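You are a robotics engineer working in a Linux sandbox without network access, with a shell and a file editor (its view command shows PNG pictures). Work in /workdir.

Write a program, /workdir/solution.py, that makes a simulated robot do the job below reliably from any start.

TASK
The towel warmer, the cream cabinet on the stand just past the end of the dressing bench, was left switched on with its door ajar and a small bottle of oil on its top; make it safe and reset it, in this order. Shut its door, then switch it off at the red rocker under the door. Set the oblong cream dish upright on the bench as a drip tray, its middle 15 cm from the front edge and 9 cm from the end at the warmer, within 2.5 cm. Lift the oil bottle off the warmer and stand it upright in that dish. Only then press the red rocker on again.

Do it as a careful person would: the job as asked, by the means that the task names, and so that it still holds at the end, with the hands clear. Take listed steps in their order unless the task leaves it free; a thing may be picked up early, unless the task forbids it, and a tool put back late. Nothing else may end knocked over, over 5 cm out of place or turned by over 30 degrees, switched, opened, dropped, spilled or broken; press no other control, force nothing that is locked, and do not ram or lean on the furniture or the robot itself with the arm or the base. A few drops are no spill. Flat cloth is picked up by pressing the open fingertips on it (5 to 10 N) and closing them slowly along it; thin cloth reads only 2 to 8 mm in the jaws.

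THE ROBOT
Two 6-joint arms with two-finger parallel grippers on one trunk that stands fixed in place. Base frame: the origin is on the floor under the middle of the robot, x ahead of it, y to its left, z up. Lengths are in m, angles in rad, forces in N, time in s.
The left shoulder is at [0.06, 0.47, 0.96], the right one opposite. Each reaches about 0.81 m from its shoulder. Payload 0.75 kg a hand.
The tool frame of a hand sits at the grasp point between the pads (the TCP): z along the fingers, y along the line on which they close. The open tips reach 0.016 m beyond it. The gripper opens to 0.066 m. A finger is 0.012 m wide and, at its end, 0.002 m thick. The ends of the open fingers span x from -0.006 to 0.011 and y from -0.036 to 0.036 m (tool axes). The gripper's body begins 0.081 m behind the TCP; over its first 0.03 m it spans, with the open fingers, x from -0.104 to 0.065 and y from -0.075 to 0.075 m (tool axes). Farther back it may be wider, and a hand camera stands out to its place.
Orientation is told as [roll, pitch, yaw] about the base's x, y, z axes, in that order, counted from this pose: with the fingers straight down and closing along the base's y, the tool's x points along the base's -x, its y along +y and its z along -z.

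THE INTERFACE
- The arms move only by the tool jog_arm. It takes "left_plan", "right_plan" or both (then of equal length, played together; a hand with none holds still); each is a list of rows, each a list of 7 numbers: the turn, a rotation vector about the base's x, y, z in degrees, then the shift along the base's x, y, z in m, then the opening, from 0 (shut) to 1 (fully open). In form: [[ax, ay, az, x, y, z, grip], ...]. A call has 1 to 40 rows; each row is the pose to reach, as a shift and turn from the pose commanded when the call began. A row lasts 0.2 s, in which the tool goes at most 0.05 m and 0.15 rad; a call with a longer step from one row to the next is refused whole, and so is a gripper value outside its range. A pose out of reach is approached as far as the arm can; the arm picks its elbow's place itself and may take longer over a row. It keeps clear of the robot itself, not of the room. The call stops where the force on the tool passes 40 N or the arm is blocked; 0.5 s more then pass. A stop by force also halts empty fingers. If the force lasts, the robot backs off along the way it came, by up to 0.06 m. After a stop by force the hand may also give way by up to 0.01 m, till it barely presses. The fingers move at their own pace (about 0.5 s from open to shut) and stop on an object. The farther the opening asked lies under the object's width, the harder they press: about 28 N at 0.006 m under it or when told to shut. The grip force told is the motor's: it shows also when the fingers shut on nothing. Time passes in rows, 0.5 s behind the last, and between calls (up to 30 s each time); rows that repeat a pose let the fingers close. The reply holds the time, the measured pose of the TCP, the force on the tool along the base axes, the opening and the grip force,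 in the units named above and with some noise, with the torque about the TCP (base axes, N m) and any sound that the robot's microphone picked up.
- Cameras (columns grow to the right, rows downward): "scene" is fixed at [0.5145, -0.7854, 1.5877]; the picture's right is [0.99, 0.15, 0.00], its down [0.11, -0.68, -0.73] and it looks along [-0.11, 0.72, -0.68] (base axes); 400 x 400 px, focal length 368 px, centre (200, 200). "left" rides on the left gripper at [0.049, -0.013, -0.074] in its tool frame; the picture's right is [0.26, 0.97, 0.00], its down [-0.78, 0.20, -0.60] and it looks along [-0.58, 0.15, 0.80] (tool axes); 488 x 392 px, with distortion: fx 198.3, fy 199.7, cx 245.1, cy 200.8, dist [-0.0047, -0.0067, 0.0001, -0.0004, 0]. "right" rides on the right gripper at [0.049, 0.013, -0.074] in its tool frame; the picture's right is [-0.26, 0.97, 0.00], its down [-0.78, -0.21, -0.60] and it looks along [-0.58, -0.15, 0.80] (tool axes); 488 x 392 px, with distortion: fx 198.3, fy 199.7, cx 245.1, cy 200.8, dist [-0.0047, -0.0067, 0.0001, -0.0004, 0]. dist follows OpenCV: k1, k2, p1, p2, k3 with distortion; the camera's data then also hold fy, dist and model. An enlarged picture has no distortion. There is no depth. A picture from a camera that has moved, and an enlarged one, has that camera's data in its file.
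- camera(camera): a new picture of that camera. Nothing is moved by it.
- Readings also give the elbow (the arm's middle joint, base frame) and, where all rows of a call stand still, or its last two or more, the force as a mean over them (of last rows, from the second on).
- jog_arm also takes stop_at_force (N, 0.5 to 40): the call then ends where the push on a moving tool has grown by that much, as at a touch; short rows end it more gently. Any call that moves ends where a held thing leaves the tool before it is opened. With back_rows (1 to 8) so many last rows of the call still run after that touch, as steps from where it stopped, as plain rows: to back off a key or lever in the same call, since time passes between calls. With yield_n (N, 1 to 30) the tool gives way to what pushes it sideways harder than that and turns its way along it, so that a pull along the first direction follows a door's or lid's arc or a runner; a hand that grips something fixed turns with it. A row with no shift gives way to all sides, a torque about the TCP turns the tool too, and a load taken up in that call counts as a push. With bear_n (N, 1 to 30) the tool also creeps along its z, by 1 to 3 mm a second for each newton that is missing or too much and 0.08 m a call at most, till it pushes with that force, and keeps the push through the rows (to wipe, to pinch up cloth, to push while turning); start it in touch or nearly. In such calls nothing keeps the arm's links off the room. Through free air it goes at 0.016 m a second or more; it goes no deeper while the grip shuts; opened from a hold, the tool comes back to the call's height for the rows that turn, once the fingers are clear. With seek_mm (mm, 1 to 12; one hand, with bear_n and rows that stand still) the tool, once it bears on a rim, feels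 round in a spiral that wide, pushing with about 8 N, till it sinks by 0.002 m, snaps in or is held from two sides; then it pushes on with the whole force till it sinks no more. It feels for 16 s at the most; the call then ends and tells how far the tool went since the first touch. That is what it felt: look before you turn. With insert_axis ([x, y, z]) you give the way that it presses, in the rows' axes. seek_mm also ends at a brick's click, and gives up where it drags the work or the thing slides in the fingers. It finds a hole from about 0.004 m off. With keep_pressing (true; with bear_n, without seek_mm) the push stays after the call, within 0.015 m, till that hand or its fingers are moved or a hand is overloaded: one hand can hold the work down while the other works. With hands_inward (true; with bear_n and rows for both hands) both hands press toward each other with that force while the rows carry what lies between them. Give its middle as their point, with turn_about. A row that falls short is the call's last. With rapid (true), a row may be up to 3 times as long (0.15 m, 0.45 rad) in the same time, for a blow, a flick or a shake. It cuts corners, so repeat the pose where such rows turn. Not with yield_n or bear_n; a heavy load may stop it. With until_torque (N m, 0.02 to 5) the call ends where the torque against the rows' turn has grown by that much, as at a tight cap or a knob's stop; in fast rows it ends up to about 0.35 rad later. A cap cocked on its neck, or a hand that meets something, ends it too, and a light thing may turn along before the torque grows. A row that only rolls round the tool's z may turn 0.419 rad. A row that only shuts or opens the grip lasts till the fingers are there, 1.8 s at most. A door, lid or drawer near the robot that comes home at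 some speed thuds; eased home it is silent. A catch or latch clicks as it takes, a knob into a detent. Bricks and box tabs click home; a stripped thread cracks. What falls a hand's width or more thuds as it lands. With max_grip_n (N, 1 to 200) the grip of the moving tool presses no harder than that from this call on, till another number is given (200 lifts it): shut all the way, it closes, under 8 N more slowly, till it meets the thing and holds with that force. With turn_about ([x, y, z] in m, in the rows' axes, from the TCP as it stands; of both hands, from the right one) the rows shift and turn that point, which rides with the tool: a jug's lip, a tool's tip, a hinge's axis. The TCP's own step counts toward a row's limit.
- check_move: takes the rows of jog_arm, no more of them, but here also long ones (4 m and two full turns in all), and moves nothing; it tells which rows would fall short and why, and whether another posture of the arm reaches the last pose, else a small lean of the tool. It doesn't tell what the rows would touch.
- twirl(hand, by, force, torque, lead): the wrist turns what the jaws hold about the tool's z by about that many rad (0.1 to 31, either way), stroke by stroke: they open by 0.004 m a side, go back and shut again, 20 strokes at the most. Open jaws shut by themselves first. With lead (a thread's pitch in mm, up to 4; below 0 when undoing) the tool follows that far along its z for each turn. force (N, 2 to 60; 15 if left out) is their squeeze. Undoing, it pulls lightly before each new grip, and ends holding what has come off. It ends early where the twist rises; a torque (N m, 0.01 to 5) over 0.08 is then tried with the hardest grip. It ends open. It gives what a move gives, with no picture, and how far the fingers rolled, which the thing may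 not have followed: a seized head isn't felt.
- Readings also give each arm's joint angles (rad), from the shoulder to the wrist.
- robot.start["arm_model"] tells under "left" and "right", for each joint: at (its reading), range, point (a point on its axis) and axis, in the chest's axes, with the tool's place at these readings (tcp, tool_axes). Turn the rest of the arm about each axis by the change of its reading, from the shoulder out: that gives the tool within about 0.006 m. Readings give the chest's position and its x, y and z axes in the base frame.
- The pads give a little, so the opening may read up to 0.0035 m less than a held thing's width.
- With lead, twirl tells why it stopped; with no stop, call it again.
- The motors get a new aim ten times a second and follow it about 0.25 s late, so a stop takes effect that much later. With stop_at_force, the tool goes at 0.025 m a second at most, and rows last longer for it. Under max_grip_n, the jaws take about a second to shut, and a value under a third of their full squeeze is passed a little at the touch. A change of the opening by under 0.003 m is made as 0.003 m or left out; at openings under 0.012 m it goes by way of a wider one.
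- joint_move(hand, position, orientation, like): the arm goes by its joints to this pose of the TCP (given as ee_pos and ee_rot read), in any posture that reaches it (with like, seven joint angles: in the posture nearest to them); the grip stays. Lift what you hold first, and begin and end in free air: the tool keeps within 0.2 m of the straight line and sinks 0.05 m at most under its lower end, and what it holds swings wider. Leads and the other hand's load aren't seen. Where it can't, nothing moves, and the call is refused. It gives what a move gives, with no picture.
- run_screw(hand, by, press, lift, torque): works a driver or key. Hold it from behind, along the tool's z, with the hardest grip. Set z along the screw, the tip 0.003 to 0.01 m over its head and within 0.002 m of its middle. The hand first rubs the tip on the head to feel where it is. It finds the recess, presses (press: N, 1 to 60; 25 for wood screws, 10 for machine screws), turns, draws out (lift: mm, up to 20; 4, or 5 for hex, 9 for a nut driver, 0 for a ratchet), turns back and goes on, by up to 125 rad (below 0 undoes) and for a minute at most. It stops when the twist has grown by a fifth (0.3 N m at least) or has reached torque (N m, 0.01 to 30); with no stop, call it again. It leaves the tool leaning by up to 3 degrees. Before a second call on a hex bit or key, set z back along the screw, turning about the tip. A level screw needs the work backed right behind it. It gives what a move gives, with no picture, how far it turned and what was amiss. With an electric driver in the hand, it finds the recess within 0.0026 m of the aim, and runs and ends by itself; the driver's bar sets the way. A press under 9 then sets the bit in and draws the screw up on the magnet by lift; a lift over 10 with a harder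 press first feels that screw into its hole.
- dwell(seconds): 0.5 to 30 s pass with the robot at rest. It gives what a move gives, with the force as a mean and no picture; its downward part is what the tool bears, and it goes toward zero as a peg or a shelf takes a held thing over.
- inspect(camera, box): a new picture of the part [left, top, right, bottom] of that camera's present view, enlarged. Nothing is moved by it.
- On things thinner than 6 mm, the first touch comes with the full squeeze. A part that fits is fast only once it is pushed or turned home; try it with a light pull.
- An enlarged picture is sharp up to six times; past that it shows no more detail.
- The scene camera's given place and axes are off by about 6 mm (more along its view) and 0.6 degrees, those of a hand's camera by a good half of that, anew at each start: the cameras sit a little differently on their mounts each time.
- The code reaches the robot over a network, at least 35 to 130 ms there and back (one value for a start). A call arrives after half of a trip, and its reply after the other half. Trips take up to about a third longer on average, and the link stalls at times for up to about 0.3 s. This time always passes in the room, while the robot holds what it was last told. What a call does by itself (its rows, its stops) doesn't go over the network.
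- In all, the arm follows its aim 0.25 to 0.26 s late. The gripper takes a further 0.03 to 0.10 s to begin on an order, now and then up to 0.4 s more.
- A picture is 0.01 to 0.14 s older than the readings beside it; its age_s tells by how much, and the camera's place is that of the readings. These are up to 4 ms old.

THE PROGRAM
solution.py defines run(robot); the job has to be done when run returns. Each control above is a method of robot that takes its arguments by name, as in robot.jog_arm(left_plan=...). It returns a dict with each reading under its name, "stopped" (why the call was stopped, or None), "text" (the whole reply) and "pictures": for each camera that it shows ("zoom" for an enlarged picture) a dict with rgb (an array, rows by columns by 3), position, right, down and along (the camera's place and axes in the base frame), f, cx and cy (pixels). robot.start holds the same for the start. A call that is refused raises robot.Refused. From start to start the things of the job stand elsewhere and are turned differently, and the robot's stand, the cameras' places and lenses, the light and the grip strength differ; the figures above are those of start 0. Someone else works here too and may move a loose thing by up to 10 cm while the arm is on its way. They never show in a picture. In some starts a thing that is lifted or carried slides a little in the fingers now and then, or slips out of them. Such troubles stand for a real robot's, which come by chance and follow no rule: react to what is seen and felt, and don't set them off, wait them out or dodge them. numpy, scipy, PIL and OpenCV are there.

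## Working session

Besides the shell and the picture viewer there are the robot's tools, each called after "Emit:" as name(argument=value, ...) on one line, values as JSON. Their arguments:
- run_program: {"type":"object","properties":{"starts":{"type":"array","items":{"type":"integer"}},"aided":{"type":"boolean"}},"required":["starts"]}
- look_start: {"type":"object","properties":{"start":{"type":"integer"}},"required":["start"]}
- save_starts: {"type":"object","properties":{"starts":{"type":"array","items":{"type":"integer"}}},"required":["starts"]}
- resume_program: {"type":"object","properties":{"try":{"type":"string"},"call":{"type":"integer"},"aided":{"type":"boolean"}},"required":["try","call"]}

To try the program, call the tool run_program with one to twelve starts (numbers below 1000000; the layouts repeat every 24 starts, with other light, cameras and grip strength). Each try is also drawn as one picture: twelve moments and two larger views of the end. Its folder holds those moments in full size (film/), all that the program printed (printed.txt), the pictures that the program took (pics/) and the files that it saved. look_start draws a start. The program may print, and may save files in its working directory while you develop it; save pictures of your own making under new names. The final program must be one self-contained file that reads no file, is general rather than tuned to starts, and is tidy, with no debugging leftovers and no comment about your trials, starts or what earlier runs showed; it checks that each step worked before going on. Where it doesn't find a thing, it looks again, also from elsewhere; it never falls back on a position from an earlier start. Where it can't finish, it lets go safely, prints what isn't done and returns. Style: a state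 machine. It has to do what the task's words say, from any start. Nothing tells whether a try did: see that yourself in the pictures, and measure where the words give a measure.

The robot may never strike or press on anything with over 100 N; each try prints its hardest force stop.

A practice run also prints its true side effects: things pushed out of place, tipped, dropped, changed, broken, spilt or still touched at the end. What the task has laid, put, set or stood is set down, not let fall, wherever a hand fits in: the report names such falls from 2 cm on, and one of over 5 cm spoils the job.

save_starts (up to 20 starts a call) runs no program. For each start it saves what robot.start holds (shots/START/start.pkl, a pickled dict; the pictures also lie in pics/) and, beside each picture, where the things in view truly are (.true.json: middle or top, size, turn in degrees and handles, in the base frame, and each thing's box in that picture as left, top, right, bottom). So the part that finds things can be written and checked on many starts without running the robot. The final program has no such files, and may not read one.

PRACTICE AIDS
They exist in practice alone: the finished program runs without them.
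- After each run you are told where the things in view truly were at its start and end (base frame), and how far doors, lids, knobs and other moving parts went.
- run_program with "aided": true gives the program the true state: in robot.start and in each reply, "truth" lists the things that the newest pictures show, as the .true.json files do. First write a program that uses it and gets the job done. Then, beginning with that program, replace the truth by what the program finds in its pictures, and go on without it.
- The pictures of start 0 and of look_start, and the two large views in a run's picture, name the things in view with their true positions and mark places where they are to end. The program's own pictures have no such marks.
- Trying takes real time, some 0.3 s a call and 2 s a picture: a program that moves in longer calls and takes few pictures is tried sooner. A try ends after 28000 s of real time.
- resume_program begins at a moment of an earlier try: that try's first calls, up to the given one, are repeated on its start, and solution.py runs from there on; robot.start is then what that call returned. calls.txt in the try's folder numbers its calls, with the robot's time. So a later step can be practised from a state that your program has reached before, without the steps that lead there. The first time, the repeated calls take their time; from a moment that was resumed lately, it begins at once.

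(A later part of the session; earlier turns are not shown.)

```bash
cd /workdir && cat src/c_things.py src/c_loose.py
```

```text
# ------------------------------------------------------------------ the furniture

WARMER_TOP, BENCH_TOP, STAND_TOP = 1.14, 0.85, 0.8
TRUNK = Box((-0.2373, -0.5985, 0.7762), (0.1783, 0.5985, 0.8384), 0.0)
CAMERA_DOUBT = [0.005, 0.005, 0.008, 0.0105, 0.0105, 0.0105]
FAINT = 0.012


def cabinet(warmer):
    """The warmer's frame has its origin under the door's hinge and its x into the cabinet."""
    return Box((0.03, -0.4094, 0.858), (0.307, 0.0, WARMER_TOP), 0.004, warmer)


def door_leaf(pose):
    return Box((0.002, -0.4146, 0.868), (0.031, 0.003, 1.138), 0.003, pose)


def draw_trunk(wire):
    return TRUNK.draw(wire, "trunk", "+x+z +x-z -x+z +y+z", 45, tone=DARK)


def draw_cabinet(wire, warmer, blockers=()):
    plinth = Box((0.021, -0.416, 0.817), (0.3, 0.0, 0.856), 0.003, warmer)
    cabinet(warmer).draw(wire, "cabinet", "-x+z +x+z +y+z -y+z -x-y +x-y", 20, blockers)
    return plinth.draw(wire, "cabinet", "-y-z", 15, blockers)


def draw_door(wire, pose, warmer):
    return door_leaf(pose).draw(wire, "door", "-x+z +x+z -x-y +x-y +x-z -x-z", 20, [cabinet(warmer)])


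def draw_bench(wire, corner):
    """The bench's frame has its origin under the corner of its front edge and its end at the warmer."""
    top = Box((0.0, -0.4, BENCH_TOP - 0.04), (0.3, 0.0, BENCH_TOP), 0.002, corner)
    return top.draw(top.draw(wire, "front", "-x+z", 30), "end", "+y+z", 30)


class Room:
    """The warmer, its door and the bench as the fixed camera shows them, and that camera's error."""

    def __init__(self, view):
        self.nudge = Fit(lambda nudge: draw_trunk(Wire(view.nudged(nudge))), np.zeros(6), CAMERA_DOUBT,
                         (24, 16, 10, 6, 4, 3), FAINT).values
        level = view.nudged(self.nudge)
        warmer = self._best(lambda pose: draw_cabinet(Wire(level), pose), (0.55, 0.5), (0.25, 0.3), 0.012,
                            np.radians(np.arange(-24, 25, 6)))
        corner = self._best(lambda pose: draw_bench(Wire(level), pose), place(warmer, (-0.11, -0.58, 0))[:2], 0.04,
                            0.006, warmer[2] + np.radians([-2, 0, 2]))
        door = self._door_guess(level, warmer)

        def model(values):
            nudge, warmer, door, corner = self._split(values)
            leaf = warmer - [0, 0, door]
            wire = draw_cabinet(draw_trunk(Wire(view.nudged(nudge))), warmer, [door_leaf(leaf)])
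            return draw_bench(draw_door(wire, leaf, warmer), corner)

        start = np.array([*self.nudge, *warmer, door, *corner[:2], corner[2] - warmer[2]])
        self.fit = Fit(model, start, CAMERA_DOUBT + [0.05] * 6 + [0.002], (10, 7, 5, 4, 3, 3), FAINT,
                       start * ([0] * 6 + [1] * 6 + [0]))
        self.nudge, self.warmer, self.door, self.corner = self._split(self.fit.values)
        self.found = min(self.fit.support(part) for part in ("cabinet", "door", "front", "end")) > 0.45

    @staticmethod
    def _split(values):
        return values[:6], values[6:9], values[9], values[10:] + [0, 0, values[8]]

    @staticmethod
    def _best(model, middle, span, step, yaws):
        fits = [Fit(model, pose, [0.02, 0.02, 0.05], (10, 6, 4), FAINT)
                for pose in search(model, np.array(middle), span, step, yaws, 0.04)]
        return max(fits, key=Fit.support).values

    @staticmethod
    def _door_guess(view, warmer):
        angles = np.radians(np.arange(0, 110, 1.0))
        pose = search(lambda pose: draw_door(Wire(view), pose, warmer), warmer[:2], 0, 0.004, warmer[2] - angles, 0.04, 1)
        return warmer[2] - pose[0][2]

    def door_angle(self, view):
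        """How far the door stands open in a later picture, or None if it does not show."""
        fit = Fit(lambda angle: draw_door(Wire(view), self.warmer - [0, 0, angle[0]], self.warmer),
                  [self._door_guess(view, self.warmer)], [0.05], (6, 4, 3), FAINT)
        return fit.values[0] if fit.support() > 0.35 else None


# ------------------------------------------------------------------ the dish, the bottle and the rocker

DISH_HALF, DISH_HEIGHT, DISH_FLOOR = np.array([0.0625, 0.045, 0.0]), 0.024, 0.008
CAP_MIDDLE = 0.074


class Seen:
    """A thing found in a picture: the middle of its foot, its axes, and how well its edges showed."""

    def __init__(self, fit, axes):
        self.fit, self.pos, self.axes, self.support = fit, fit.values[:3], axes, fit.support()
        self.yaw = np.arctan2(axes[1, 0], axes[0, 0])
        self.tilt = np.arccos(np.clip(axes[2, 2], -1, 1))


def reaches_for(view, point, metres):
    return [np.clip(view.scale(np.asarray(point)) * reach, 2.5, 24) for reach in metres]


def dish_outline():
    """Points round the dish's rim, and their outward normals."""
    angle = np.r_[np.zeros(3), np.linspace(0.2, 1.37, 4), np.full(5, np.pi / 2)]
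    share = np.ones((12, 3))
    share[:3, 1], share[7:, 0] = [0.17, 0.5, 0.83], [0.9, 0.7, 0.5, 0.3, 0.1]
    normals = np.c_[np.cos(angle), np.sin(angle), 0 * angle]
    points = share * (DISH_HALF - [0.0256, 0.0256, 0]) + 0.0256 * normals + (DISH_HEIGHT - 0.0005) * UP
    mirrors = np.array([[[x, y, 1]] for x in (-1, 1) for y in (-1, 1)])
    return (points * mirrors).reshape(-1, 3), (normals * mirrors).reshape(-1, 3)


def dish_ribs():
    """Points round the four ribs on the dish's floor, and their outward normals."""
    outline = [(0.0026 * side, y, side, 0) for side in (-1, 1) for y in (-0.015, -0.005, 0.005, 0.015)]
    outline += [(0.0, 0.0211 * side, 0, side) for side in (-1, 1)]
    ribs = np.array([(0.0209 * (k - 1.5) + x, y, DISH_FLOOR, nx, ny, 0) for k in range(4) for x, y, nx, ny in outline])
    return ribs[:, :3], ribs[:, 3:]


DISH_RIM, DISH_RIBS = dish_outline(), dish_ribs()


def dish_wire(view, pos, axes, rough=False):
    wire = Wire(view)

    def add(part, points, normals, tone, usable=True):
        wire.add(part, points @ axes.T + pos, cross(UP, normals) @ axes.T, normals @ axes.T, tone, usable)

    (rim, outward), (ribs, aside) = DISH_RIM, DISH_RIBS
    add("rim", rim, outward, CREAM if rough else unit(CREAM - DARK))
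    if not rough:
        add("rim", rim - 0.0027 * outward, outward, DARK)
        eye = (view.pos - pos) @ axes
        at_rim = ribs + (eye - ribs) * (DISH_HEIGHT - DISH_FLOOR) / max(eye[2] - DISH_FLOOR, 1e-3)
        add("ribs", ribs, aside, -DARK, (np.abs(at_rim[:, :2]) < DISH_HALF[:2] - 0.005).all(1))
    return wire


def fit_dish(view, pos, axes, spread, metres=(0.008, 0.006, 0.004, 0.003, 0.002, 0.002)):
    fit = Fit(lambda v: dish_wire(view, v[:3], turn(v[3:]) @ axes), [*pos, 0, 0, 0], spread,
              reaches_for(view, pos, metres), 0.01)
    return Seen(fit, turn(fit.values[3:]) @ axes)


def find_dish(view, middle, span):
    """The dish standing on the bench within span of middle, or None."""
    def rough(pose):
        return dish_wire(view, np.array([*pose[:2], BENCH_TOP]), spin(pose[2]), True)

    found = []
    for pose in search(rough, middle[:2], span, 0.008, np.radians(np.arange(-90, 90, 15)), 0.03, 6):
        for x, y, yaw in search(rough, pose[:2], 0, 0.002, pose[2] + np.radians([-8, -4, 0, 4, 8]), 0.03, 2):
            found.append(fit_dish(view, np.array([x, y, BENCH_TOP]), spin(yaw), [0.01, 0.01, 0.004, 0.01, 0.01, 0.1]))
    found = [seen for seen in found if seen.support > 0.6 and seen.fit.support("ribs") > 0.4 and is_smooth(view, seen)]
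    return max(found, key=lambda seen: seen.support, default=None)


def is_smooth(view, dish):
    """Whether the dish's wall is plain, unlike wicker or towelling."""
    rim, outward = DISH_RIM
    wall = view.project((rim - 0.011 * outward) @ dish.axes.T + dish.pos)
    steps = [view.sample(wall + shift, view.tones) - view.sample(wall - shift, view.tones) for shift in np.eye(2)]
    return np.median(np.hypot(*steps)[:, 0]) < 0.04


def bottle_wire(view, foot, axis):
    """The outline of the bottle with its dark cap."""
    wire, sight = Wire(view), view.pos - foot
    height = sight @ axis
    far = max(np.linalg.norm(sight - height * axis), 1e-6)
    near = (sight - height * axis) / far
    side = cross(axis, near)
    for part, low, high, count, tone in (("body", (0.005, 0.0162), (0.045, 0.0162), 10, ANY),
                                         ("body", (0.052, 0.0122), (0.058, 0.0098), 3, DARK),
                                         ("cap", (0.068, 0.0114), (0.08, 0.0114), 5, DARK)):
        level, radius = np.linspace(low, high, count).T[..., None]
        slope = (high[1] - low[1]) / (high[0] - low[0])
        cos = np.clip((radius + (height - level) * slope) / far, -0.99, 0.99)
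        for hand in (-1, 1):
            out = cos * near + hand * np.sqrt(1 - cos ** 2) * side
            wire.add(part, foot + level * axis + radius * out, unit(axis + slope * out), out, tone)
    for part, level, radius, way in (("cap", 0.083, 0.0111, 1), ("body", 0.0, 0.0139, -1)):
        angle = np.linspace(-0.8, 0.8, 6)[:, None]
        out = np.sign((level - height) * way) * np.cos(angle) * near + np.sin(angle) * side
        wire.add(part, foot + level * axis + radius * out, cross(axis, out), way * axis, DARK)
    return wire


def fit_bottle(view, foot, axes, spread, metres=(0.008, 0.005, 0.003, 0.002, 0.002)):
    def tilted(values):
        return axes @ turn([values[3], values[4], 0.0])

    fit = Fit(lambda v: bottle_wire(view, v[:3], tilted(v)[:, 2]), [*foot, 0, 0], spread,
              reaches_for(view, foot, metres), 0.02)
    return Seen(fit, tilted(fit.values))


def find_bottle(view, foot, span):
    """The bottle standing at the height of foot within span of it, or None."""
    def upright(pose):
        return bottle_wire(view, np.array([*pose[:2], foot[2]]), UP)

    found = [fit_bottle(view, np.array([*pose[:2], foot[2]]), np.eye(3), [0.015, 0.015, 0.006, 0.03, 0.03])
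             for pose in search(upright, foot[:2], span, 0.004, [0.0], 0.25, 8)]
    found = [seen for seen in found if seen.support > 0.7 and has_dark_cap(view, seen)]
    return max(found, key=lambda seen: seen.support, default=None)


def has_dark_cap(view, bottle):
    """Whether the cap is dark and the shoulder under it amber."""
    cap, shoulder = (np.median(view.sample(view.project(bottle.pos + np.outer(levels, bottle.axes[:, 2])), view.tones), 0)
                     for levels in (np.linspace(0.071, 0.079, 5), np.linspace(0.049, 0.055, 5)))
    return cap[0] < np.percentile(view.tones[..., 0], 85) - 0.45 and (cap - shoulder) @ [0, 0.6, -0.8] > 0.08


def redness(view):
    return view.tones @ np.float32([0.0, -1.0, 0.3])


def find_rocker(view, guess, within):
    """The pixel at the middle of the red rocker, within that many metres of guess, or None."""
    scale, expected, red = view.scale(guess), view.project(guess), redness(view)
    red = red - np.median(red)
    count, labels, stats, middles = cv2.connectedComponentsWithStats((red > 0.5).astype(np.uint8))
    found = [k for k in range(1, count) if 0.4 < stats[k, cv2.CC_STAT_AREA] / (0.014 * 0.022 * scale ** 2) < 2.5
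             and np.linalg.norm(middles[k] - expected) < within * scale]
    if not found:
        return None
    blob = labels == max(found, key=lambda k: stats[k, cv2.CC_STAT_AREA])
    whole = (cv2.dilate(blob.astype(np.uint8), np.ones((7, 7), np.uint8)) > 0) & (red > 0.5 * np.median(red[blob]))
    pixels = np.argwhere(whole)[:, ::-1].astype(float)
    return pixels.mean(0) if view.shows(pixels).mean() > 0.95 else None


def lamp_lit(view, lamp):
    """Whether the lamp beside the rocker glows; None where it is out of sight."""
    around = view.project(lamp) + view.scale(lamp) * 0.0005 * (np.mgrid[:29, :29].transpose(1, 2, 0) - 14)
    if view.shows(around).mean() < 0.9:
        return None
    red = view.sample(around, view.rgb)[..., 0].astype(float)
    return red.max() > min(1.45 * np.median(red), 245)


def meeting_point(sights, guess):
    """The point nearest to rays given as (origin, direction), drawn a little toward guess."""
    across = [np.eye(3) - np.outer(way, way) for _, way in sights]
    return np.linalg.solve(sum(across) + 0.002 * np.eye(3),
                           sum(a @ origin for a, (origin, _) in zip(across, sights)) + 0.002 * guess)
```

```bash
cd /workdir && cat src/d_arm.py
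```

```text
# ------------------------------------------------------------------ the arms

TOOL_DOWN = np.diag([-1.0, 1.0, -1.0])


def attitude(yaw, tilt, bank=0.0):
    """Tool axes with the fingers pointing along yaw and tilt below level, banked about that heading."""
    return spin(yaw) @ turn(bank * EX) @ turn((np.pi / 2 + tilt) * EY)


def finger_wire(view):
    """The outline of the two open fingers, in tool axes."""
    wire = Wire(view)
    outer, near, far = np.array([[0.0078, 0.0359, 0.0158], [0.0078, 0.0329, 0.0158], [-0.0016, 0.0329, 0.0158]])
    edges = ((outer + [0.0048, 0.0087, -0.022], outer, EY, 12), (near, far, UP, 8),
             (far, far + [-0.0105, 0.0028, -0.03], -EY, 12))
    for mirror, (begin, end, outward, count) in itertools.product(([1, -1, 1], [1, 1, 1]), edges):
        points = begin + np.linspace(1 / 7, 6 / 7, count)[:, None] * (end - begin)
        wire.add("finger", points * mirror, unit(end - begin) * mirror, outward * mirror, DARK)
    return wire


def finger_mask(view, width):
    """Where the fingers, that far apart, cover a picture whose camera is given in tool axes."""
    mask = np.zeros(view.rgb.shape[:2], np.uint8)
    sections = ((0.016, -0.002, 0.008, 0.003), (-0.025, -0.016, 0.017, 0.02), (-0.04, -0.021, 0.02, 0.04),
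                (-0.065, -0.03, 0.02, 0.045))
    for side, pair in itertools.product((-1, 1), zip(sections, sections[1:])):
        corners = [(x, side * (width / 2 + y), z) for z, *xs, thick in pair for x in xs for y in (0, thick)]
        cv2.fillConvexPoly(mask, cv2.convexHull(np.rint(view.project(corners)).astype(np.int32)), 1)
    return cv2.dilate(mask, np.ones((7, 7), np.uint8))


def straight_lines(view):
    """The rays to both ends of each long straight edge in a picture, and its weight."""
    grey = view.tones[..., 0]
    grey = np.clip(255 + 400 * (grey - np.percentile(grey, 98)), 0, 255).astype(np.uint8)
    found = cv2.createLineSegmentDetector().detect(grey)[0]
    ends = np.empty((0, 2, 2)) if found is None else found.reshape(-1, 2, 2)
    length = np.linalg.norm(ends[:, 0] - ends[:, 1], axis=1)
    keep = length > 14
    if keep.any():
        keep &= view.shows(ends.mean(1))
    return view.rays(ends[keep]), np.minimum(length[keep], 80) / 40


class Arm:
    """One arm, moved by true poses of its tool.

    The joints' readings are off by fixed amounts, which are found from the room's level and
    upright edges in the hand camera. The commands lead the joints by their friction and sag.
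    Joints are counted as waist, lean of the upper arm, bend of the elbow, roll, pitch, twist.
    """

    DOUBT = np.array([0.015, 0.008, 0.008, 0.045, 0.015, 0.04])
    SLACK = np.array([[0.003, 0.009, 0.005, 0.006, 0.001, 0.005], [-0.003, -0.011, -0.013, -0.006, -0.009, -0.005]])
    SAG = np.array([[0, -0.031, 0, 0, 0, 0], [0, -0.082, 0, 0, 0, 0]])

    def __init__(self, robot, side):
        self.robot, self.side = robot, side
        model, chest = robot.start["arm_model"][side], np.array(robot.start["chest position"])
        chain = np.array([model["point"][k] for k in (1, 3, 5)] + [model["tcp"]]) + chest
        self.shoulder, self.links = chain[0], np.linalg.norm(np.diff(chain, axis=0), axis=1)
        mirror = np.sign(model["axis"][0][2])
        crank = np.arctan2(*(chain[1] - chain[0])[[0, 2]]) - model["at"][1]
        self.signs, self.zero = np.array([mirror, 1, 1, mirror, 1, mirror]), np.array([0, crank, -crank, 0, 0, 0])
        self.offsets, self.slack, self.falling = np.zeros(6), self.SLACK.copy(), np.zeros(6, int)
        self.opening, self.aim, self.lines, self.room = 1.0, None, [], np.eye(3)
        self._note(robot.start)
        self.hand = spin(-self.bearing(self.pose[0])) @ self.pose[1]
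        view = self._on_tool(robot.start["pictures"][side])
        fit = Fit(lambda change: finger_wire(view.nudged(change)), np.zeros(6), [0.004] * 2 + [0.006] * 4,
                  (30, 20, 12, 8, 4, 3), 0.04)
        self.nudge = fit.values * (fit.support() > 0.6)
        self.mount = view.nudged(self.nudge)
        self.mount.masked = finger_mask(self.mount, self.width)
        self.lines.append((self.joints, *straight_lines(self.mount)))

    # ---- kinematics

    def forward(self, joints):
        """TCP and tool axes at these joints; several sets of joints may be stacked."""
        joints = np.asarray(joints, float)[..., None]
        upper = turn(joints[..., 0, :] * UP) @ turn(joints[..., 1, :] * EY)
        fore = upper @ turn(joints[..., 2, :] * EY)
        tool = fore @ turn(joints[..., 3, :] * UP) @ turn(joints[..., 4, :] * EY) @ turn(joints[..., 5, :] * UP)
        return self.shoulder + sum(size * axes[..., 2] for size, axes in zip(self.links, (upper, fore, tool))), tool

    def inverse(self, pos, axes):
        wrist = pos - self.links[2] * axes[:, 2] - self.shoulder
        upper, fore, far = self.links[0], self.links[1], np.linalg.norm(wrist)
        out = np.hypot(*wrist[:2])
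        waist = np.arctan2(wrist[1], wrist[0])
        lean = np.arctan2(out, wrist[2]) - np.arccos(min((far ** 2 + upper ** 2 - fore ** 2) / (2 * far * upper), 1.0))
        slope = np.arctan2(out - upper * np.sin(lean), wrist[2] - upper * np.cos(lean))
        hand = (spin(waist) @ turn(slope * EY)).T @ axes
        roll = np.arctan(hand[1, 2] / hand[0, 2]) if np.hypot(hand[0, 2], hand[1, 2]) > 1e-6 else 0.0
        hand = spin(-roll) @ hand
        return np.array([waist, lean, slope - lean, roll, np.arctan2(hand[0, 2], hand[2, 2]),
                         np.arctan2(hand[1, 0], hand[1, 1])])

    def reaches(self, pos, axes):
        return np.linalg.norm(pos - self.links[2] * axes[:, 2] - self.shoulder) < 0.98 * self.links[:2].sum()

    def bearing(self, pos):
        return np.arctan2(pos[1] - self.shoulder[1], pos[0] - self.shoulder[0])

    def facing(self, pos, tilt, twist=0.0):
        """Tool axes that point straight out from the shoulder at pos, tilt below level."""
        return attitude(self.bearing(pos), tilt) @ spin(twist)

    def bringing(self, point, target, tilt, twist=0.0):
        """The pose facing out that brings a point in tool axes to target."""
        pos = target
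        for _ in range(6):
            pos = target - self.facing(pos, tilt, twist) @ point
        return pos, self.facing(pos, tilt, twist)

    @property
    def pose(self):
        return self.forward(self.joints + self.offsets)

    # ---- seeing

    def _on_tool(self, picture):
        view = View(picture)
        pos, axes = self.forward(self.joints)
        return view.posed((view.pos - pos) @ axes, axes.T @ view.axes)

    def look(self, learn=True):
        """A picture from the hand camera at its true pose; with learn, it also refines the joints' offsets."""
        view = self._on_tool(self.robot.camera(camera=self.side)["pictures"][self.side]).nudged(self.nudge)
        view.masked = finger_mask(view, self.width)
        if learn:
            self.lines.append((self.joints, *straight_lines(view)))
            self.calibrate()
        pos, axes = self.pose
        return view.posed(pos + axes @ view.pos, axes @ view.axes)

    def _slants(self, offsets):
        """By what angle each line seen so far misses each of the room's three directions."""
        slants = []
        for joints, rays, _ in self.lines:
            axes = self.room.T @ self.forward(joints + offsets)[1]
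            normal, middle = (unit(v) @ np.swapaxes(axes, -1, -2) for v in (cross(rays[:, 0], rays[:, 1]), rays.sum(1)))
            slants.append(normal / np.sqrt(1.02 - middle ** 2))
        return np.concatenate(slants, -2)

    def calibrate(self):
        weights = np.concatenate([weight for _, _, weight in self.lines])
        trials = np.vstack([self.offsets, np.random.default_rng(0).normal(size=(1500, 6)) * 1.3 * self.DOUBT])
        agreement = np.exp(-0.5 * (np.abs(self._slants(trials)).min(-1) / 0.02) ** 2) @ weights
        offsets = trials[(agreement - 0.2 * ((trials / self.DOUBT) ** 2).sum(1)).argmax()]
        for width in (0.03, 0.02, 0.015, 0.01, 0.01):
            slants = self._slants(offsets + np.vstack([np.zeros(6), 1e-3 * np.diag(self.DOUBT)]))
            slants = slants[:, np.arange(len(weights)), np.abs(slants[0]).argmin(1)]
            slopes = 1e3 * (slants[1:] - slants[0])
            weighted = slopes * weights / (1 + (slants[0] / width) ** 2) ** 2 / 0.02 ** 2
            step = np.linalg.solve(weighted @ slopes.T + np.eye(6), weighted @ slants[0] + offsets / self.DOUBT)
            offsets = offsets - step * self.DOUBT
        self.offsets = offsets

    # ---- moving

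    def _note(self, reply):
        self.joints = np.delete(reply[self.side + "_joint angles"], 2) * self.signs + self.zero
        self.width = reply[self.side + "_width"]
        self.stopped, self.clicked = reply["stopped"], "click" in reply["text"]
        self.meant = self.joints.copy()
        if self.stopped:
            self.aim = None

    def _lead(self, joints):
        """The command that brings the joints' readings from where they were last meant to these."""
        moves = np.abs(joints - self.meant) > 0.0008
        self.falling = np.where(moves, joints < self.meant, self.falling)
        self.meant = np.where(moves, joints, self.meant)
        out = self.links[0] * np.sin(joints[1]) + self.links[1] * np.sin(joints[1] + joints[2])
        return self.meant + (self.slack + out * self.SAG)[self.falling, np.arange(6)]

    def _finish(self, reply, learn):
        meant = self.meant
        self._note(reply)
        if learn and not self.stopped:
            self.slack[self.falling, np.arange(6)] += np.clip(meant - self.joints, -0.015, 0.015)
            self.slack = np.clip(self.slack, self.SLACK - 0.025, self.SLACK + 0.025)

    def _swing(self, joints):
        self.aim = self._lead(joints)
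        pos, axes = self.forward(self.aim)
        like = np.insert((self.aim - self.zero) * self.signs, 2, 0.0)
        angles = Rotation.from_matrix(axes @ TOOL_DOWN).as_euler("xyz")
        return self.robot.joint_move(hand=self.side, position=pos.tolist(), orientation=angles.tolist(),
                                     like=like.tolist())

    def travel(self, pos, axes):
        """Goes by the joints through free air."""
        self.hand = spin(-self.bearing(pos)) @ axes
        self._finish(self._swing(self.inverse(pos, axes) - self.offsets), True)
        if self.stopped:
            raise Trouble(f"the {self.side} arm was stopped on its way: {self.stopped}")

    def _rejoin(self):
        """After a stop the commanded pose is unknown; this sets it to where the arm stands."""
        if self.aim is None:
            self._finish(self._swing(self.joints), False)

    def _line(self, pos, axes, pace):
        """Joint commands along a straight line; the hand's attitude changes evenly as seen from the waist."""
        self._rejoin()
        start, first = self.pose[0], self.hand
        self.hand = spin(-self.bearing(pos)) @ axes
        swing = rotvec(self.hand @ first.T)
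        count = 1 + int(max(np.linalg.norm(pos - start) / pace, np.linalg.norm(swing) / 0.08))
        for share in np.arange(1, count + 1) / count:
            point = start + share * (pos - start)
            yield point, self.inverse(point, spin(self.bearing(point)) @ turn(share * swing) @ first) - self.offsets

    def _play(self, aims, learn=True, **options):
        """Plays joint commands as rows of jog_arm, split where a step would be too long."""
        pos, axes = self.forward(self.aim)
        rows = []
        for aim in aims:
            (here, there), (was, will) = self.forward([self.aim, aim])
            count = 1 + int(max(np.linalg.norm(there - here) / 0.04, np.linalg.norm(rotvec(will @ was.T)) / 0.12))
            for point, frame in zip(*self.forward(np.linspace(self.aim, aim, count + 1)[1:])):
                rows.append([*np.degrees(rotvec(frame @ axes.T)).tolist(), *(point - pos).tolist(), self.opening])
            self.aim = aim
        self._finish(self.robot.jog_arm(**{self.side + "_plan": rows}, **options), learn)

    def glide(self, pos, axes, pace=0.015, learn=True):
        """Goes in a straight line by pace metres a row."""
        path = [joints for _, joints in self._line(pos, axes, pace)]
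        for first in range(0, len(path), 30):
            self._play([self._lead(joints) for joints in path[first:first + 30]], learn)
            if self.stopped:
                raise Trouble(f"the {self.side} arm was stopped: {self.stopped}")

    def feel(self, pos, axes, pace, give):
        """Creeps toward a pose till a click is heard or the tool hangs back by give; tells whether either came."""
        way = unit(pos - self.pose[0])
        steps = [(point, self._lead(joints)) for point, joints in self._line(pos, axes, pace)]
        for point, aim in steps:
            self._play([aim], False)
            if self.clicked or self.stopped or (point - self.pose[0]) @ way > give:
                return True
        return False

    def settle(self, pos, axes, pace=0.015, within=0.0012):
        """Glides to a pose and makes up for what is left."""
        for _ in range(4):
            self.glide(pos, axes, pace)
            now, frame = self.pose
            if np.linalg.norm(now - pos) < within and np.linalg.norm(rotvec(frame @ axes.T)) < 0.015:
                break

    def grip(self, opening, rows=4, **options):
        """Opens or shuts the fingers evenly over some rows, with the tool at rest."""
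        self._rejoin()
        plan = [[0.0] * 6 + [float(share)] for share in np.linspace(self.opening, opening, rows + 1)[1:]]
        self.opening = opening
        self._note(self.robot.jog_arm(**{self.side + "_plan": plan + plan[-1:] * 2}, **options))
```

```bash
cd /workdir && cat src/e_job.py src/z_log.py; cat dev.py
```

```text
# ------------------------------------------------------------------ the job

JAWS = 0.066
PADS = np.array([0.002, 0.0, 0.002])
DISH_PLACE = np.array([0.15, -0.09, BENCH_TOP])
ROCKER, LAMP = np.array([0.015, -0.358, 0.834]), np.array([0.003, 0.0355, 0.0])
HANDOVER = np.array([-0.055, -0.52, STAND_TOP])


def in_sight(distance):
    """The point in tool axes that the hand camera sees best at this distance, clear of the fingers."""
    return np.array([0.049 - 0.17 * distance, 0.0, 0.985 * distance - 0.074])


class Job:
    def __init__(self, robot):
        self.robot = robot
        self.left, self.right = Arm(robot, "left"), Arm(robot, "right")
        self.room = self.rocker = None

    def scene(self):
        """The fixed camera's whole view at twice its size."""
        plain = self.robot.camera(camera="scene")["pictures"]["scene"]
        height, width = (size // 2 for size in plain["rgb"].shape[:2])
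        tiles = []
        for top, left in itertools.product((0, height), (0, width)):
            zoom = self.robot.inspect(camera="scene", box=[left, top, left + width, top + height])["pictures"]["zoom"]
            small = cv2.resize(zoom["rgb"], (width, height), interpolation=cv2.INTER_AREA)
            gain = np.median((plain["rgb"][top:top + height, left:left + width] + 1.0) / (small + 1.0), axis=(0, 1))
            tiles.append({**zoom, "rgb": zoom["rgb"] * gain})
        rgb = np.vstack([np.hstack([tile["rgb"] for tile in row]) for row in (tiles[:2], tiles[2:])])
        view = View({**tiles[0], "rgb": np.clip(rgb, 0, 255).astype(np.uint8)})
        return view.nudged(self.room.nudge) if self.room else view

    def park_right(self):
        pos = self.right.shoulder + spin(-1.1) @ [0.24, 0.0, 0.2]
        self.right.travel(pos, self.right.facing(pos, np.pi / 2))

    def survey(self):
        self.park_right()
        self.room = Room(self.scene())
        for arm in (self.left, self.right):
            arm.room = spin(self.room.corner[2])
            arm.calibrate()
        return "shut the door"

    def shut_door(self):
        arm, room, tilt = self.left, self.room, np.radians(35)

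        def on_door(angle, out):
            return arm.bringing(0.016 * UP, place(room.warmer - [0, 0, angle], (-out, -0.27, 1.06)), tilt)

        arm.travel(*on_door(room.door, 0.05))
        arm.grip(0.0, 1)
        arm.look()
        for angle in np.linspace(room.door, 0.09, 4):
            arm.glide(*on_door(angle, 0.0), pace=0.008, learn=False)
        arm.feel(*on_door(0.0, -0.04), pace=0.004, give=0.018)
        arm.glide(*on_door(0.0, 0.08))
        print("door", room.door_angle(self.scene()))
        return "switch off"

    def view_rocker(self, guess, aside):
        arm = self.left
        arm.settle(*arm.bringing(in_sight(0.17) + [-0.015, aside, 0.0], guess, np.radians(27)), pace=0.03, within=0.005)
        return arm.look()

    def press_rocker(self, on):
        arm, room = self.left, self.room
        inward, along, _ = spin(room.warmer[2]).T
        guess = place(room.warmer, ROCKER)
        arm.travel(*arm.bringing(in_sight(0.2), guess + 0.04 * UP, np.radians(27)))
        arm.grip(0.0, 1)
        views = [self.view_rocker(guess, aside) for aside in (0.0, 0.06)]
        rocker = meeting_point([(v.pos, v.rays(find_rocker(v, guess, 0.04))) for v in views], guess)
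        lamp = rocker + spin(room.warmer[2]) @ LAMP
        print("rocker", (rocker - guess).round(4), [lamp_lit(v, lamp) for v in views])
        spot = rocker + (0.004 if on else -0.004) * along + 0.003 * UP

        def before(gap):
            return arm.bringing(np.array([-0.0016, 0.003, 0.0158]), spot - gap * inward, np.radians(27))

        arm.settle(*before(0.03))
        arm.settle(*before(0.014), pace=0.005)
        arm.look(False)
        arm.feel(*before(-0.02), pace=0.002, give=0.009)
        arm.look(False)
        arm.glide(*before(0.04), pace=0.01, learn=False)
        print("lamp", lamp_lit(self.view_rocker(guess, 0.0), lamp))
        arm.travel(*arm.bringing(np.zeros(3), place(room.warmer, (-0.15, -0.25, 1.1)), np.radians(20)))

    def switch_off(self):
        self.press_rocker(False)
        return "set the dish"

    def dish_grip(self, pos, yaw, tilt):
        """The tool's pose that pinches the long wall on the right of a dish."""
        axes = attitude(yaw, tilt, np.radians(12))
        wall = pos + spin(yaw) @ [0.0, 0.0035 - DISH_HALF[1], DISH_HEIGHT - 0.008]
        return wall - axes @ [0.003, 0.0, 0.009], axes

    def set_dish(self):
        arm, room = self.right, self.room
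        goal = place(room.corner, DISH_PLACE)
        dish = find_dish(self.scene(), place(room.corner, (0.17, -0.25, 0)), (0.17, 0.25))
        arm.travel(arm.shoulder + [0.29, 0.0, 0.14], attitude(0, np.radians(60)))
        arm.travel(*arm.bringing(in_sight(0.22), dish.pos, np.radians(58)))
        dish = find_dish(arm.look(), dish.pos, 0.13)
        print("dish", dish.pos.round(4), dish.yaw, dish.support)
        tilt = next(t for t in np.radians([68, 64, 60, 55, 50, 45]) if all(
            arm.reaches(*self.dish_grip(p + 0.05 * UP, y, t)) for p, y in ((dish.pos, dish.yaw), (goal, room.corner[2]))))
        pos, axes = self.dish_grip(dish.pos, dish.yaw, tilt)
        arm.grip(0.55, 1)
        arm.settle(pos - 0.05 * axes[:, 2], axes, pace=0.025)
        dish = find_dish(arm.look(False), dish.pos, 0.03)
        print("dish", dish.pos.round(4), dish.yaw, dish.support, np.degrees(tilt))
        pos, axes = self.dish_grip(dish.pos, dish.yaw, tilt)
        arm.settle(pos - 0.025 * axes[:, 2], axes)
        arm.settle(pos, axes, pace=0.006)
        arm.look(False)
        arm.grip(0.0, 5)
        inner = (axes.T @ (dish.pos - pos), axes.T @ dish.axes)
        arm.settle(pos + 0.03 * UP, axes, pace=0.006, within=0.004)
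        for where in (0, 1):
            here, frame = arm.pose
            held = fit_dish(arm.look(False), here + frame @ inner[0], frame @ inner[1], [0.005] * 3 + [0.1] * 3,
                            (0.012, 0.01, 0.008, 0.006, 0.004, 0.003, 0.002, 0.002))
            print("held", (frame.T @ (held.pos - here) - inner[0]).round(4), np.degrees(rotvec(held.axes)).round(1), held.support)
            if where == 0:
                pos, axes = self.dish_grip(goal, room.corner[2], tilt)
                arm.settle(pos + 0.03 * UP, axes, within=0.003)
        arm.glide(pos + 0.012 * UP, axes, pace=0.005)
        arm.feel(pos - 0.015 * UP, axes, 0.002, 0.003)
        arm.grip(0.5, 6)
        arm.glide(arm.pose[0] - 0.05 * axes[:, 2], axes, pace=0.008, learn=False)
        arm.grip(1.0, 1)
        arm.settle(*arm.bringing(in_sight(0.2), goal, np.radians(50)), pace=0.025, within=0.005)
        self.dish = find_dish(arm.look(), goal, 0.05)
        print("placed", (self.dish.pos - goal).round(4))
        arm.travel(arm.shoulder + [0.29, 0.0, 0.14], attitude(0, np.radians(60)))
        return "fetch the bottle"

    def take_bottle(self, arm, foot, tilt):
        arm.grip(1.0, 1)
        arm.travel(*arm.bringing(in_sight(0.19), foot + 0.045 * UP, tilt))
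        bottle = find_bottle(arm.look(), foot, 0.13)
        print("bottle", (bottle.pos - foot).round(4), bottle.support)
        for gap in (0.05, 0.0):
            arm.settle(*arm.bringing(PADS + gap * UP, bottle.pos + CAP_MIDDLE * UP, tilt), pace=0.01)
            again = fit_bottle(arm.look(False), bottle.pos, np.eye(3), [0.005, 0.005, 0.005, 0.01, 0.01])
            print("bottle", (again.pos - bottle.pos).round(4), again.support)
            bottle = again
        arm.grip(0.0, 8)
        pos, axes = arm.pose
        inner = (axes.T @ (bottle.pos - pos), axes.T)
        arm.settle(pos + 0.02 * UP, arm.facing(pos, tilt), pace=0.005, within=0.004)
        self.held_bottle(arm, inner)
        return inner

    def held_bottle(self, arm, inner):
        here, frame = arm.pose
        held = fit_bottle(arm.look(False), here + frame @ inner[0], frame @ inner[1], [0.005] * 3 + [0.1] * 2)
        print("held", (frame.T @ (held.pos - here) - inner[0]).round(4), held.axes[:, 2].round(3), held.support)

    def put_bottle(self, arm, inner, foot, tilt):
        arm.settle(*arm.bringing(inner[0], foot + 0.03 * UP, tilt), within=0.002)
        self.held_bottle(arm, inner)
        arm.glide(*arm.bringing(inner[0], foot + 0.014 * UP, tilt), pace=0.005)
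        arm.feel(*arm.bringing(inner[0], foot - 0.02 * UP, tilt), 0.002, 0.003)
        arm.grip(1.0, 10)
        pos, axes = arm.pose
        arm.glide(*arm.bringing(0.08 * UP, pos, tilt), pace=0.01, learn=False)
        print("stood", (find_bottle(arm.look(), foot, 0.03).pos - foot).round(4))

    def fetch_bottle(self):
        arm, room, tilt = self.left, self.room, np.radians(13)
        bottle = find_bottle(self.scene(), place(room.warmer, (0.15, -0.2, WARMER_TOP)), (0.16, 0.22))
        arm.travel(*arm.bringing(np.zeros(3), place(room.warmer, (-0.13, -0.23, 1.22)), tilt))
        inner = self.take_bottle(arm, bottle.pos, tilt)
        for z in (WARMER_TOP + 0.02, STAND_TOP + 0.03):
            arm.glide(*arm.bringing(inner[0], place(room.warmer, (-0.105, -0.49, z)), tilt))
        self.put_bottle(arm, inner, place(room.warmer, HANDOVER), tilt)
        arm.travel(*arm.bringing(np.zeros(3), place(room.warmer, (-0.17, -0.36, 1.0)), np.radians(20)))
        arm.travel(*arm.bringing(np.zeros(3), place(room.warmer, (-0.15, -0.2, 1.1)), np.radians(30)))
        return "stand the bottle"

    def stand_bottle(self):
        arm, room = self.right, self.room
        foot = place(room.warmer, HANDOVER)
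        tilt = next(t for t in np.radians([54, 50, 46, 42, 38, 34]) if all(
            arm.reaches(*arm.bringing(PADS, p, t)) for p in (foot + 0.165 * UP, self.dish.pos + 0.12 * UP)))
        print("tilt", np.degrees(tilt))
        arm.travel(*arm.bringing(in_sight(0.28), foot + 0.045 * UP, tilt))
        inner = self.take_bottle(arm, foot, tilt)
        high = self.dish.pos[2] + 0.04
        for point in (foot, self.dish.pos):
            arm.glide(*arm.bringing(inner[0], np.array([*point[:2], high]), tilt))
        self.put_bottle(arm, inner, self.dish.pos + DISH_FLOOR * UP, tilt)
        arm.travel(arm.shoulder + [0.29, 0.0, 0.14], attitude(0, np.radians(60)))
        return "switch on"

    def switch_on(self):
        self.press_rocker(True)
        return None


def run(robot):
    job = Job(robot)
    states = {"survey": job.survey, "shut the door": job.shut_door, "switch off": job.switch_off,
              "set the dish": job.set_dish, "fetch the bottle": job.fetch_bottle,
              "stand the bottle": job.stand_bottle, "switch on": job.switch_on}
    state = "survey"
    while state:
        state = states[state]()


import pickle, sys, traceback
LOG=[];_out=open('log.txt','w')
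def _w(*a): _print(*a,file=_out,flush=True)
_print=print
def print(*a): _w('##',*a)
def _wrap(name):
    f=getattr(Arm,name)
    def g(self,*a,**k):
        try: return f(self,*a,**k)
        finally:
            p,R=self.pose
            extra=''
            if name in('glide','travel','feel'): extra=f'err={np.round((p-a[0])*1e3,1)} rot={np.degrees(np.linalg.norm(rotvec(R@a[1].T))):.1f}'
            if name=='_play': extra=f'err={np.round((p-self.forward(self.aim+self.offsets)[0])*1e3,1)}' if self.aim is not None else ''
            if name!='_play' or sys._getframe(1).f_code.co_name=='feel':
                r=self.last
                _w(f"[{N[0]}] t={r['time_s']} {self.side[0]} {name} p={np.round(p,4)} {extra} w={self.width} F={r[self.side+'_wrist_force']}",self.stopped or '',*[l for l in r['text'].split('\n') if 'heard' in l])
    setattr(Arm,name,g)
_note=Arm._note
def _n(self,r): self.last=r;_note(self,r)
Arm._note=_n
for _k in('glide','travel','feel','grip','_play'): _wrap(_k)
_look=Arm.look
def _l(self,*a,**k):
    v=_look(self,*a,**k);LOG.append((N[0],self.side,v.pos,v.axes,self.width,self.pose,self.offsets));_w(f'[{N[0]}] look {self.side} off={np.degrees(self.offsets).round(1)}');return v
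Arm.look=_l
N=[0]
class _R:
    def __init__(s,r): s._r=r;s.start=r.start;s.Refused=r.Refused
    def __getattr__(s,k):
        f=getattr(s._r,k)
        def g(**kw):
            N[0]+=1;r=f(**kw)
            if 'truth' in r: _w('   truth',[(t['name'][-8:],t.get('centre'),t.get('tilt',t.get('now'))) for t in r['truth'] if t['name'] in('soap dish','oil dropper bottle','towel warmer switch')])
            return r
        return g
_run=run
def run(robot):
    np.set_printoptions(suppress=True,linewidth=200)
    try: _run(_R(robot))
    except Exception: _print('EXC',traceback.format_exc().strip().split('\n')[-1][:200]);_w(traceback.format_exc())
    pickle.dump(LOG,open('log.pkl','wb'))
import glob
from util import *
def load(*names):
    g={}
    exec(compile('\n'.join(open(f'/workdir/src/{n}.py').read() for n in names),'src','exec'),g)
    return g
def draw(m,fit=None,img=None,scale=1):
    view,P,T,S,U=m
    im=(view.rgb if img is None else img).copy()
    if scale!=1 and img is None: im=cv2.resize(im,None,fx=scale,fy=scale,interpolation=cv2.INTER_CUBIC)
    px=(view.project(P)+0.5)*scale-0.5
    for k,(p,u) in enumerate(zip(px,U)):
        if u and np.abs(p).max()<5000:
            col=(0,255,0) if fit is None or fit.hits[k] else (255,0,0)
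            cv2.circle(im,(int(p[0]*16),int(p[1]*16)),20,col,-1,cv2.LINE_AA,4)
    return im
def sheet(ims,cols,out='v/a.png',scale=1):
    ims=[cv2.resize(i,None,fx=scale,fy=scale,interpolation=cv2.INTER_AREA) for i in ims]
    h=max(i.shape[0] for i in ims);w=max(i.shape[1] for i in ims)
    M=np.zeros((h*((len(ims)+cols-1)//cols),w*cols,3),np.uint8)
    for k,i in enumerate(ims): M[k//cols*h:k//cols*h+i.shape[0],k%cols*w:k%cols*w+i.shape[1]]=i
    Image.fromarray(M).save(out)
def mosaic2(d,first=1):
    c=mosaic(d,first);base=loadpic(d+'/pics/000_scene.png')['rgb'].astype(np.float32)
    im=c['rgb'].astype(np.float32)
    for r in (0,1):
        for k in (0,1):
            t=im[r*400:r*400+400,k*400:k*400+400];b=base[r*200:r*200+200,k*200:k*200+200]
            t*=np.median((b+1)/(cv2.resize(t,(200,200),interpolation=cv2.INTER_AREA)+1),axis=(0,1))
    c['rgb']=np.clip(im,0,255).astype(np.uint8);return c
def dw(fit,scale=1,img=None):
    w=fit.wire;return draw((w.view,w.points,0,0,fit.seen),fit,img,scale)
def crop(fit,size=300,pad=1.35):
    w=fit.wire;px=w.view.project(w.points[w.usable]);c=(px.min(0)+px.max(0))/2;h=max(np.ptp(px,axis=0).max()*pad/2,8);k=size/2/h
    im=cv2.warpAffine(w.view.rgb,np.array([[k,0,size/2-k*c[0]],[0,k,size/2-k*c[1]]]),(size,size),flags=cv2.INTER_CUBIC)
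    for p,u,hit in zip((w.view.project(w.points)-c)*k+size/2,fit.seen,fit.hits):
        if u: cv2.circle(im,(int(p[0]*16),int(p[1]*16)),20,(0,255,0) if hit else (255,0,0),-1,cv2.LINE_AA,4)
    return im
def bundle(g,model,D0,SD,views,starts,spread,faint=.012,its=5,reaches=(12,8,5,4,3)):
    names=list(D0);D=dict(D0);C=[np.array(s,float) for s in starts];spread=np.array(spread);m=len(spread);n=len(names);N=n+m*len(views)
    for it in range(its):
        fits=[g['Fit'](lambda c:model(v,c,D),C[k],spread,reaches if it<2 else (4,3),faint,starts[k]) for k,v in enumerate(views)];C=[f.values for f in fits]
        J=[];O=[];W=[]
        for k,v in enumerate(views):
            w=model(v,C[k],D);px,nr=w.view.normals(w.points,w.tangents);off,con=g['find_edges'](w.view,px,nr,w.tones,max(7-2*it,3));j=np.zeros((len(px),N))
            for i,nm in enumerate(names):
                D2=dict(D);D2[nm]+=1e-6;w2=model(v,C[k],D2);j[:,i]=((w2.view.project(w2.points)-px)*nr).sum(1)*1e6
            for i in range(m):
                c=C[k].copy();c[i]+=1e-6;w2=model(v,c,D);j[:,n+m*k+i]=((w2.view.project(w2.points)-px)*nr).sum(1)*1e6
            J.append(j);O.append(off);W.append(w.usable&w.view.shows(px)&(con>faint))
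        J=np.vstack(J);O=np.concatenate(O);W=np.concatenate(W);miss=O
        sig=np.r_[np.broadcast_to(SD,n),np.tile(spread,len(views))];cur=np.r_[[D[a]-D0[a] for a in names],np.concatenate(C)-np.concatenate(starts)]
        for wd in (5,3,2,1.5,1,1,1):
            ww=W/(1+(miss/wd)**2)**2*.25
            st=np.linalg.solve((J.T*ww)@J+np.diag(1/sig**2),(J.T*ww)@O-cur/sig**2);miss=O-J@st
        for i,nm in enumerate(names): D[nm]+=st[i]
        C=[C[k]+st[n+m*k:n+m*k+m] for k in range(len(views))]
    print({k:round(float(v),4) for k,v in D.items()},[round(float(f.support()),2) for f in fits],np.median(abs(miss[W])))
    return D,np.array(C),fits
```

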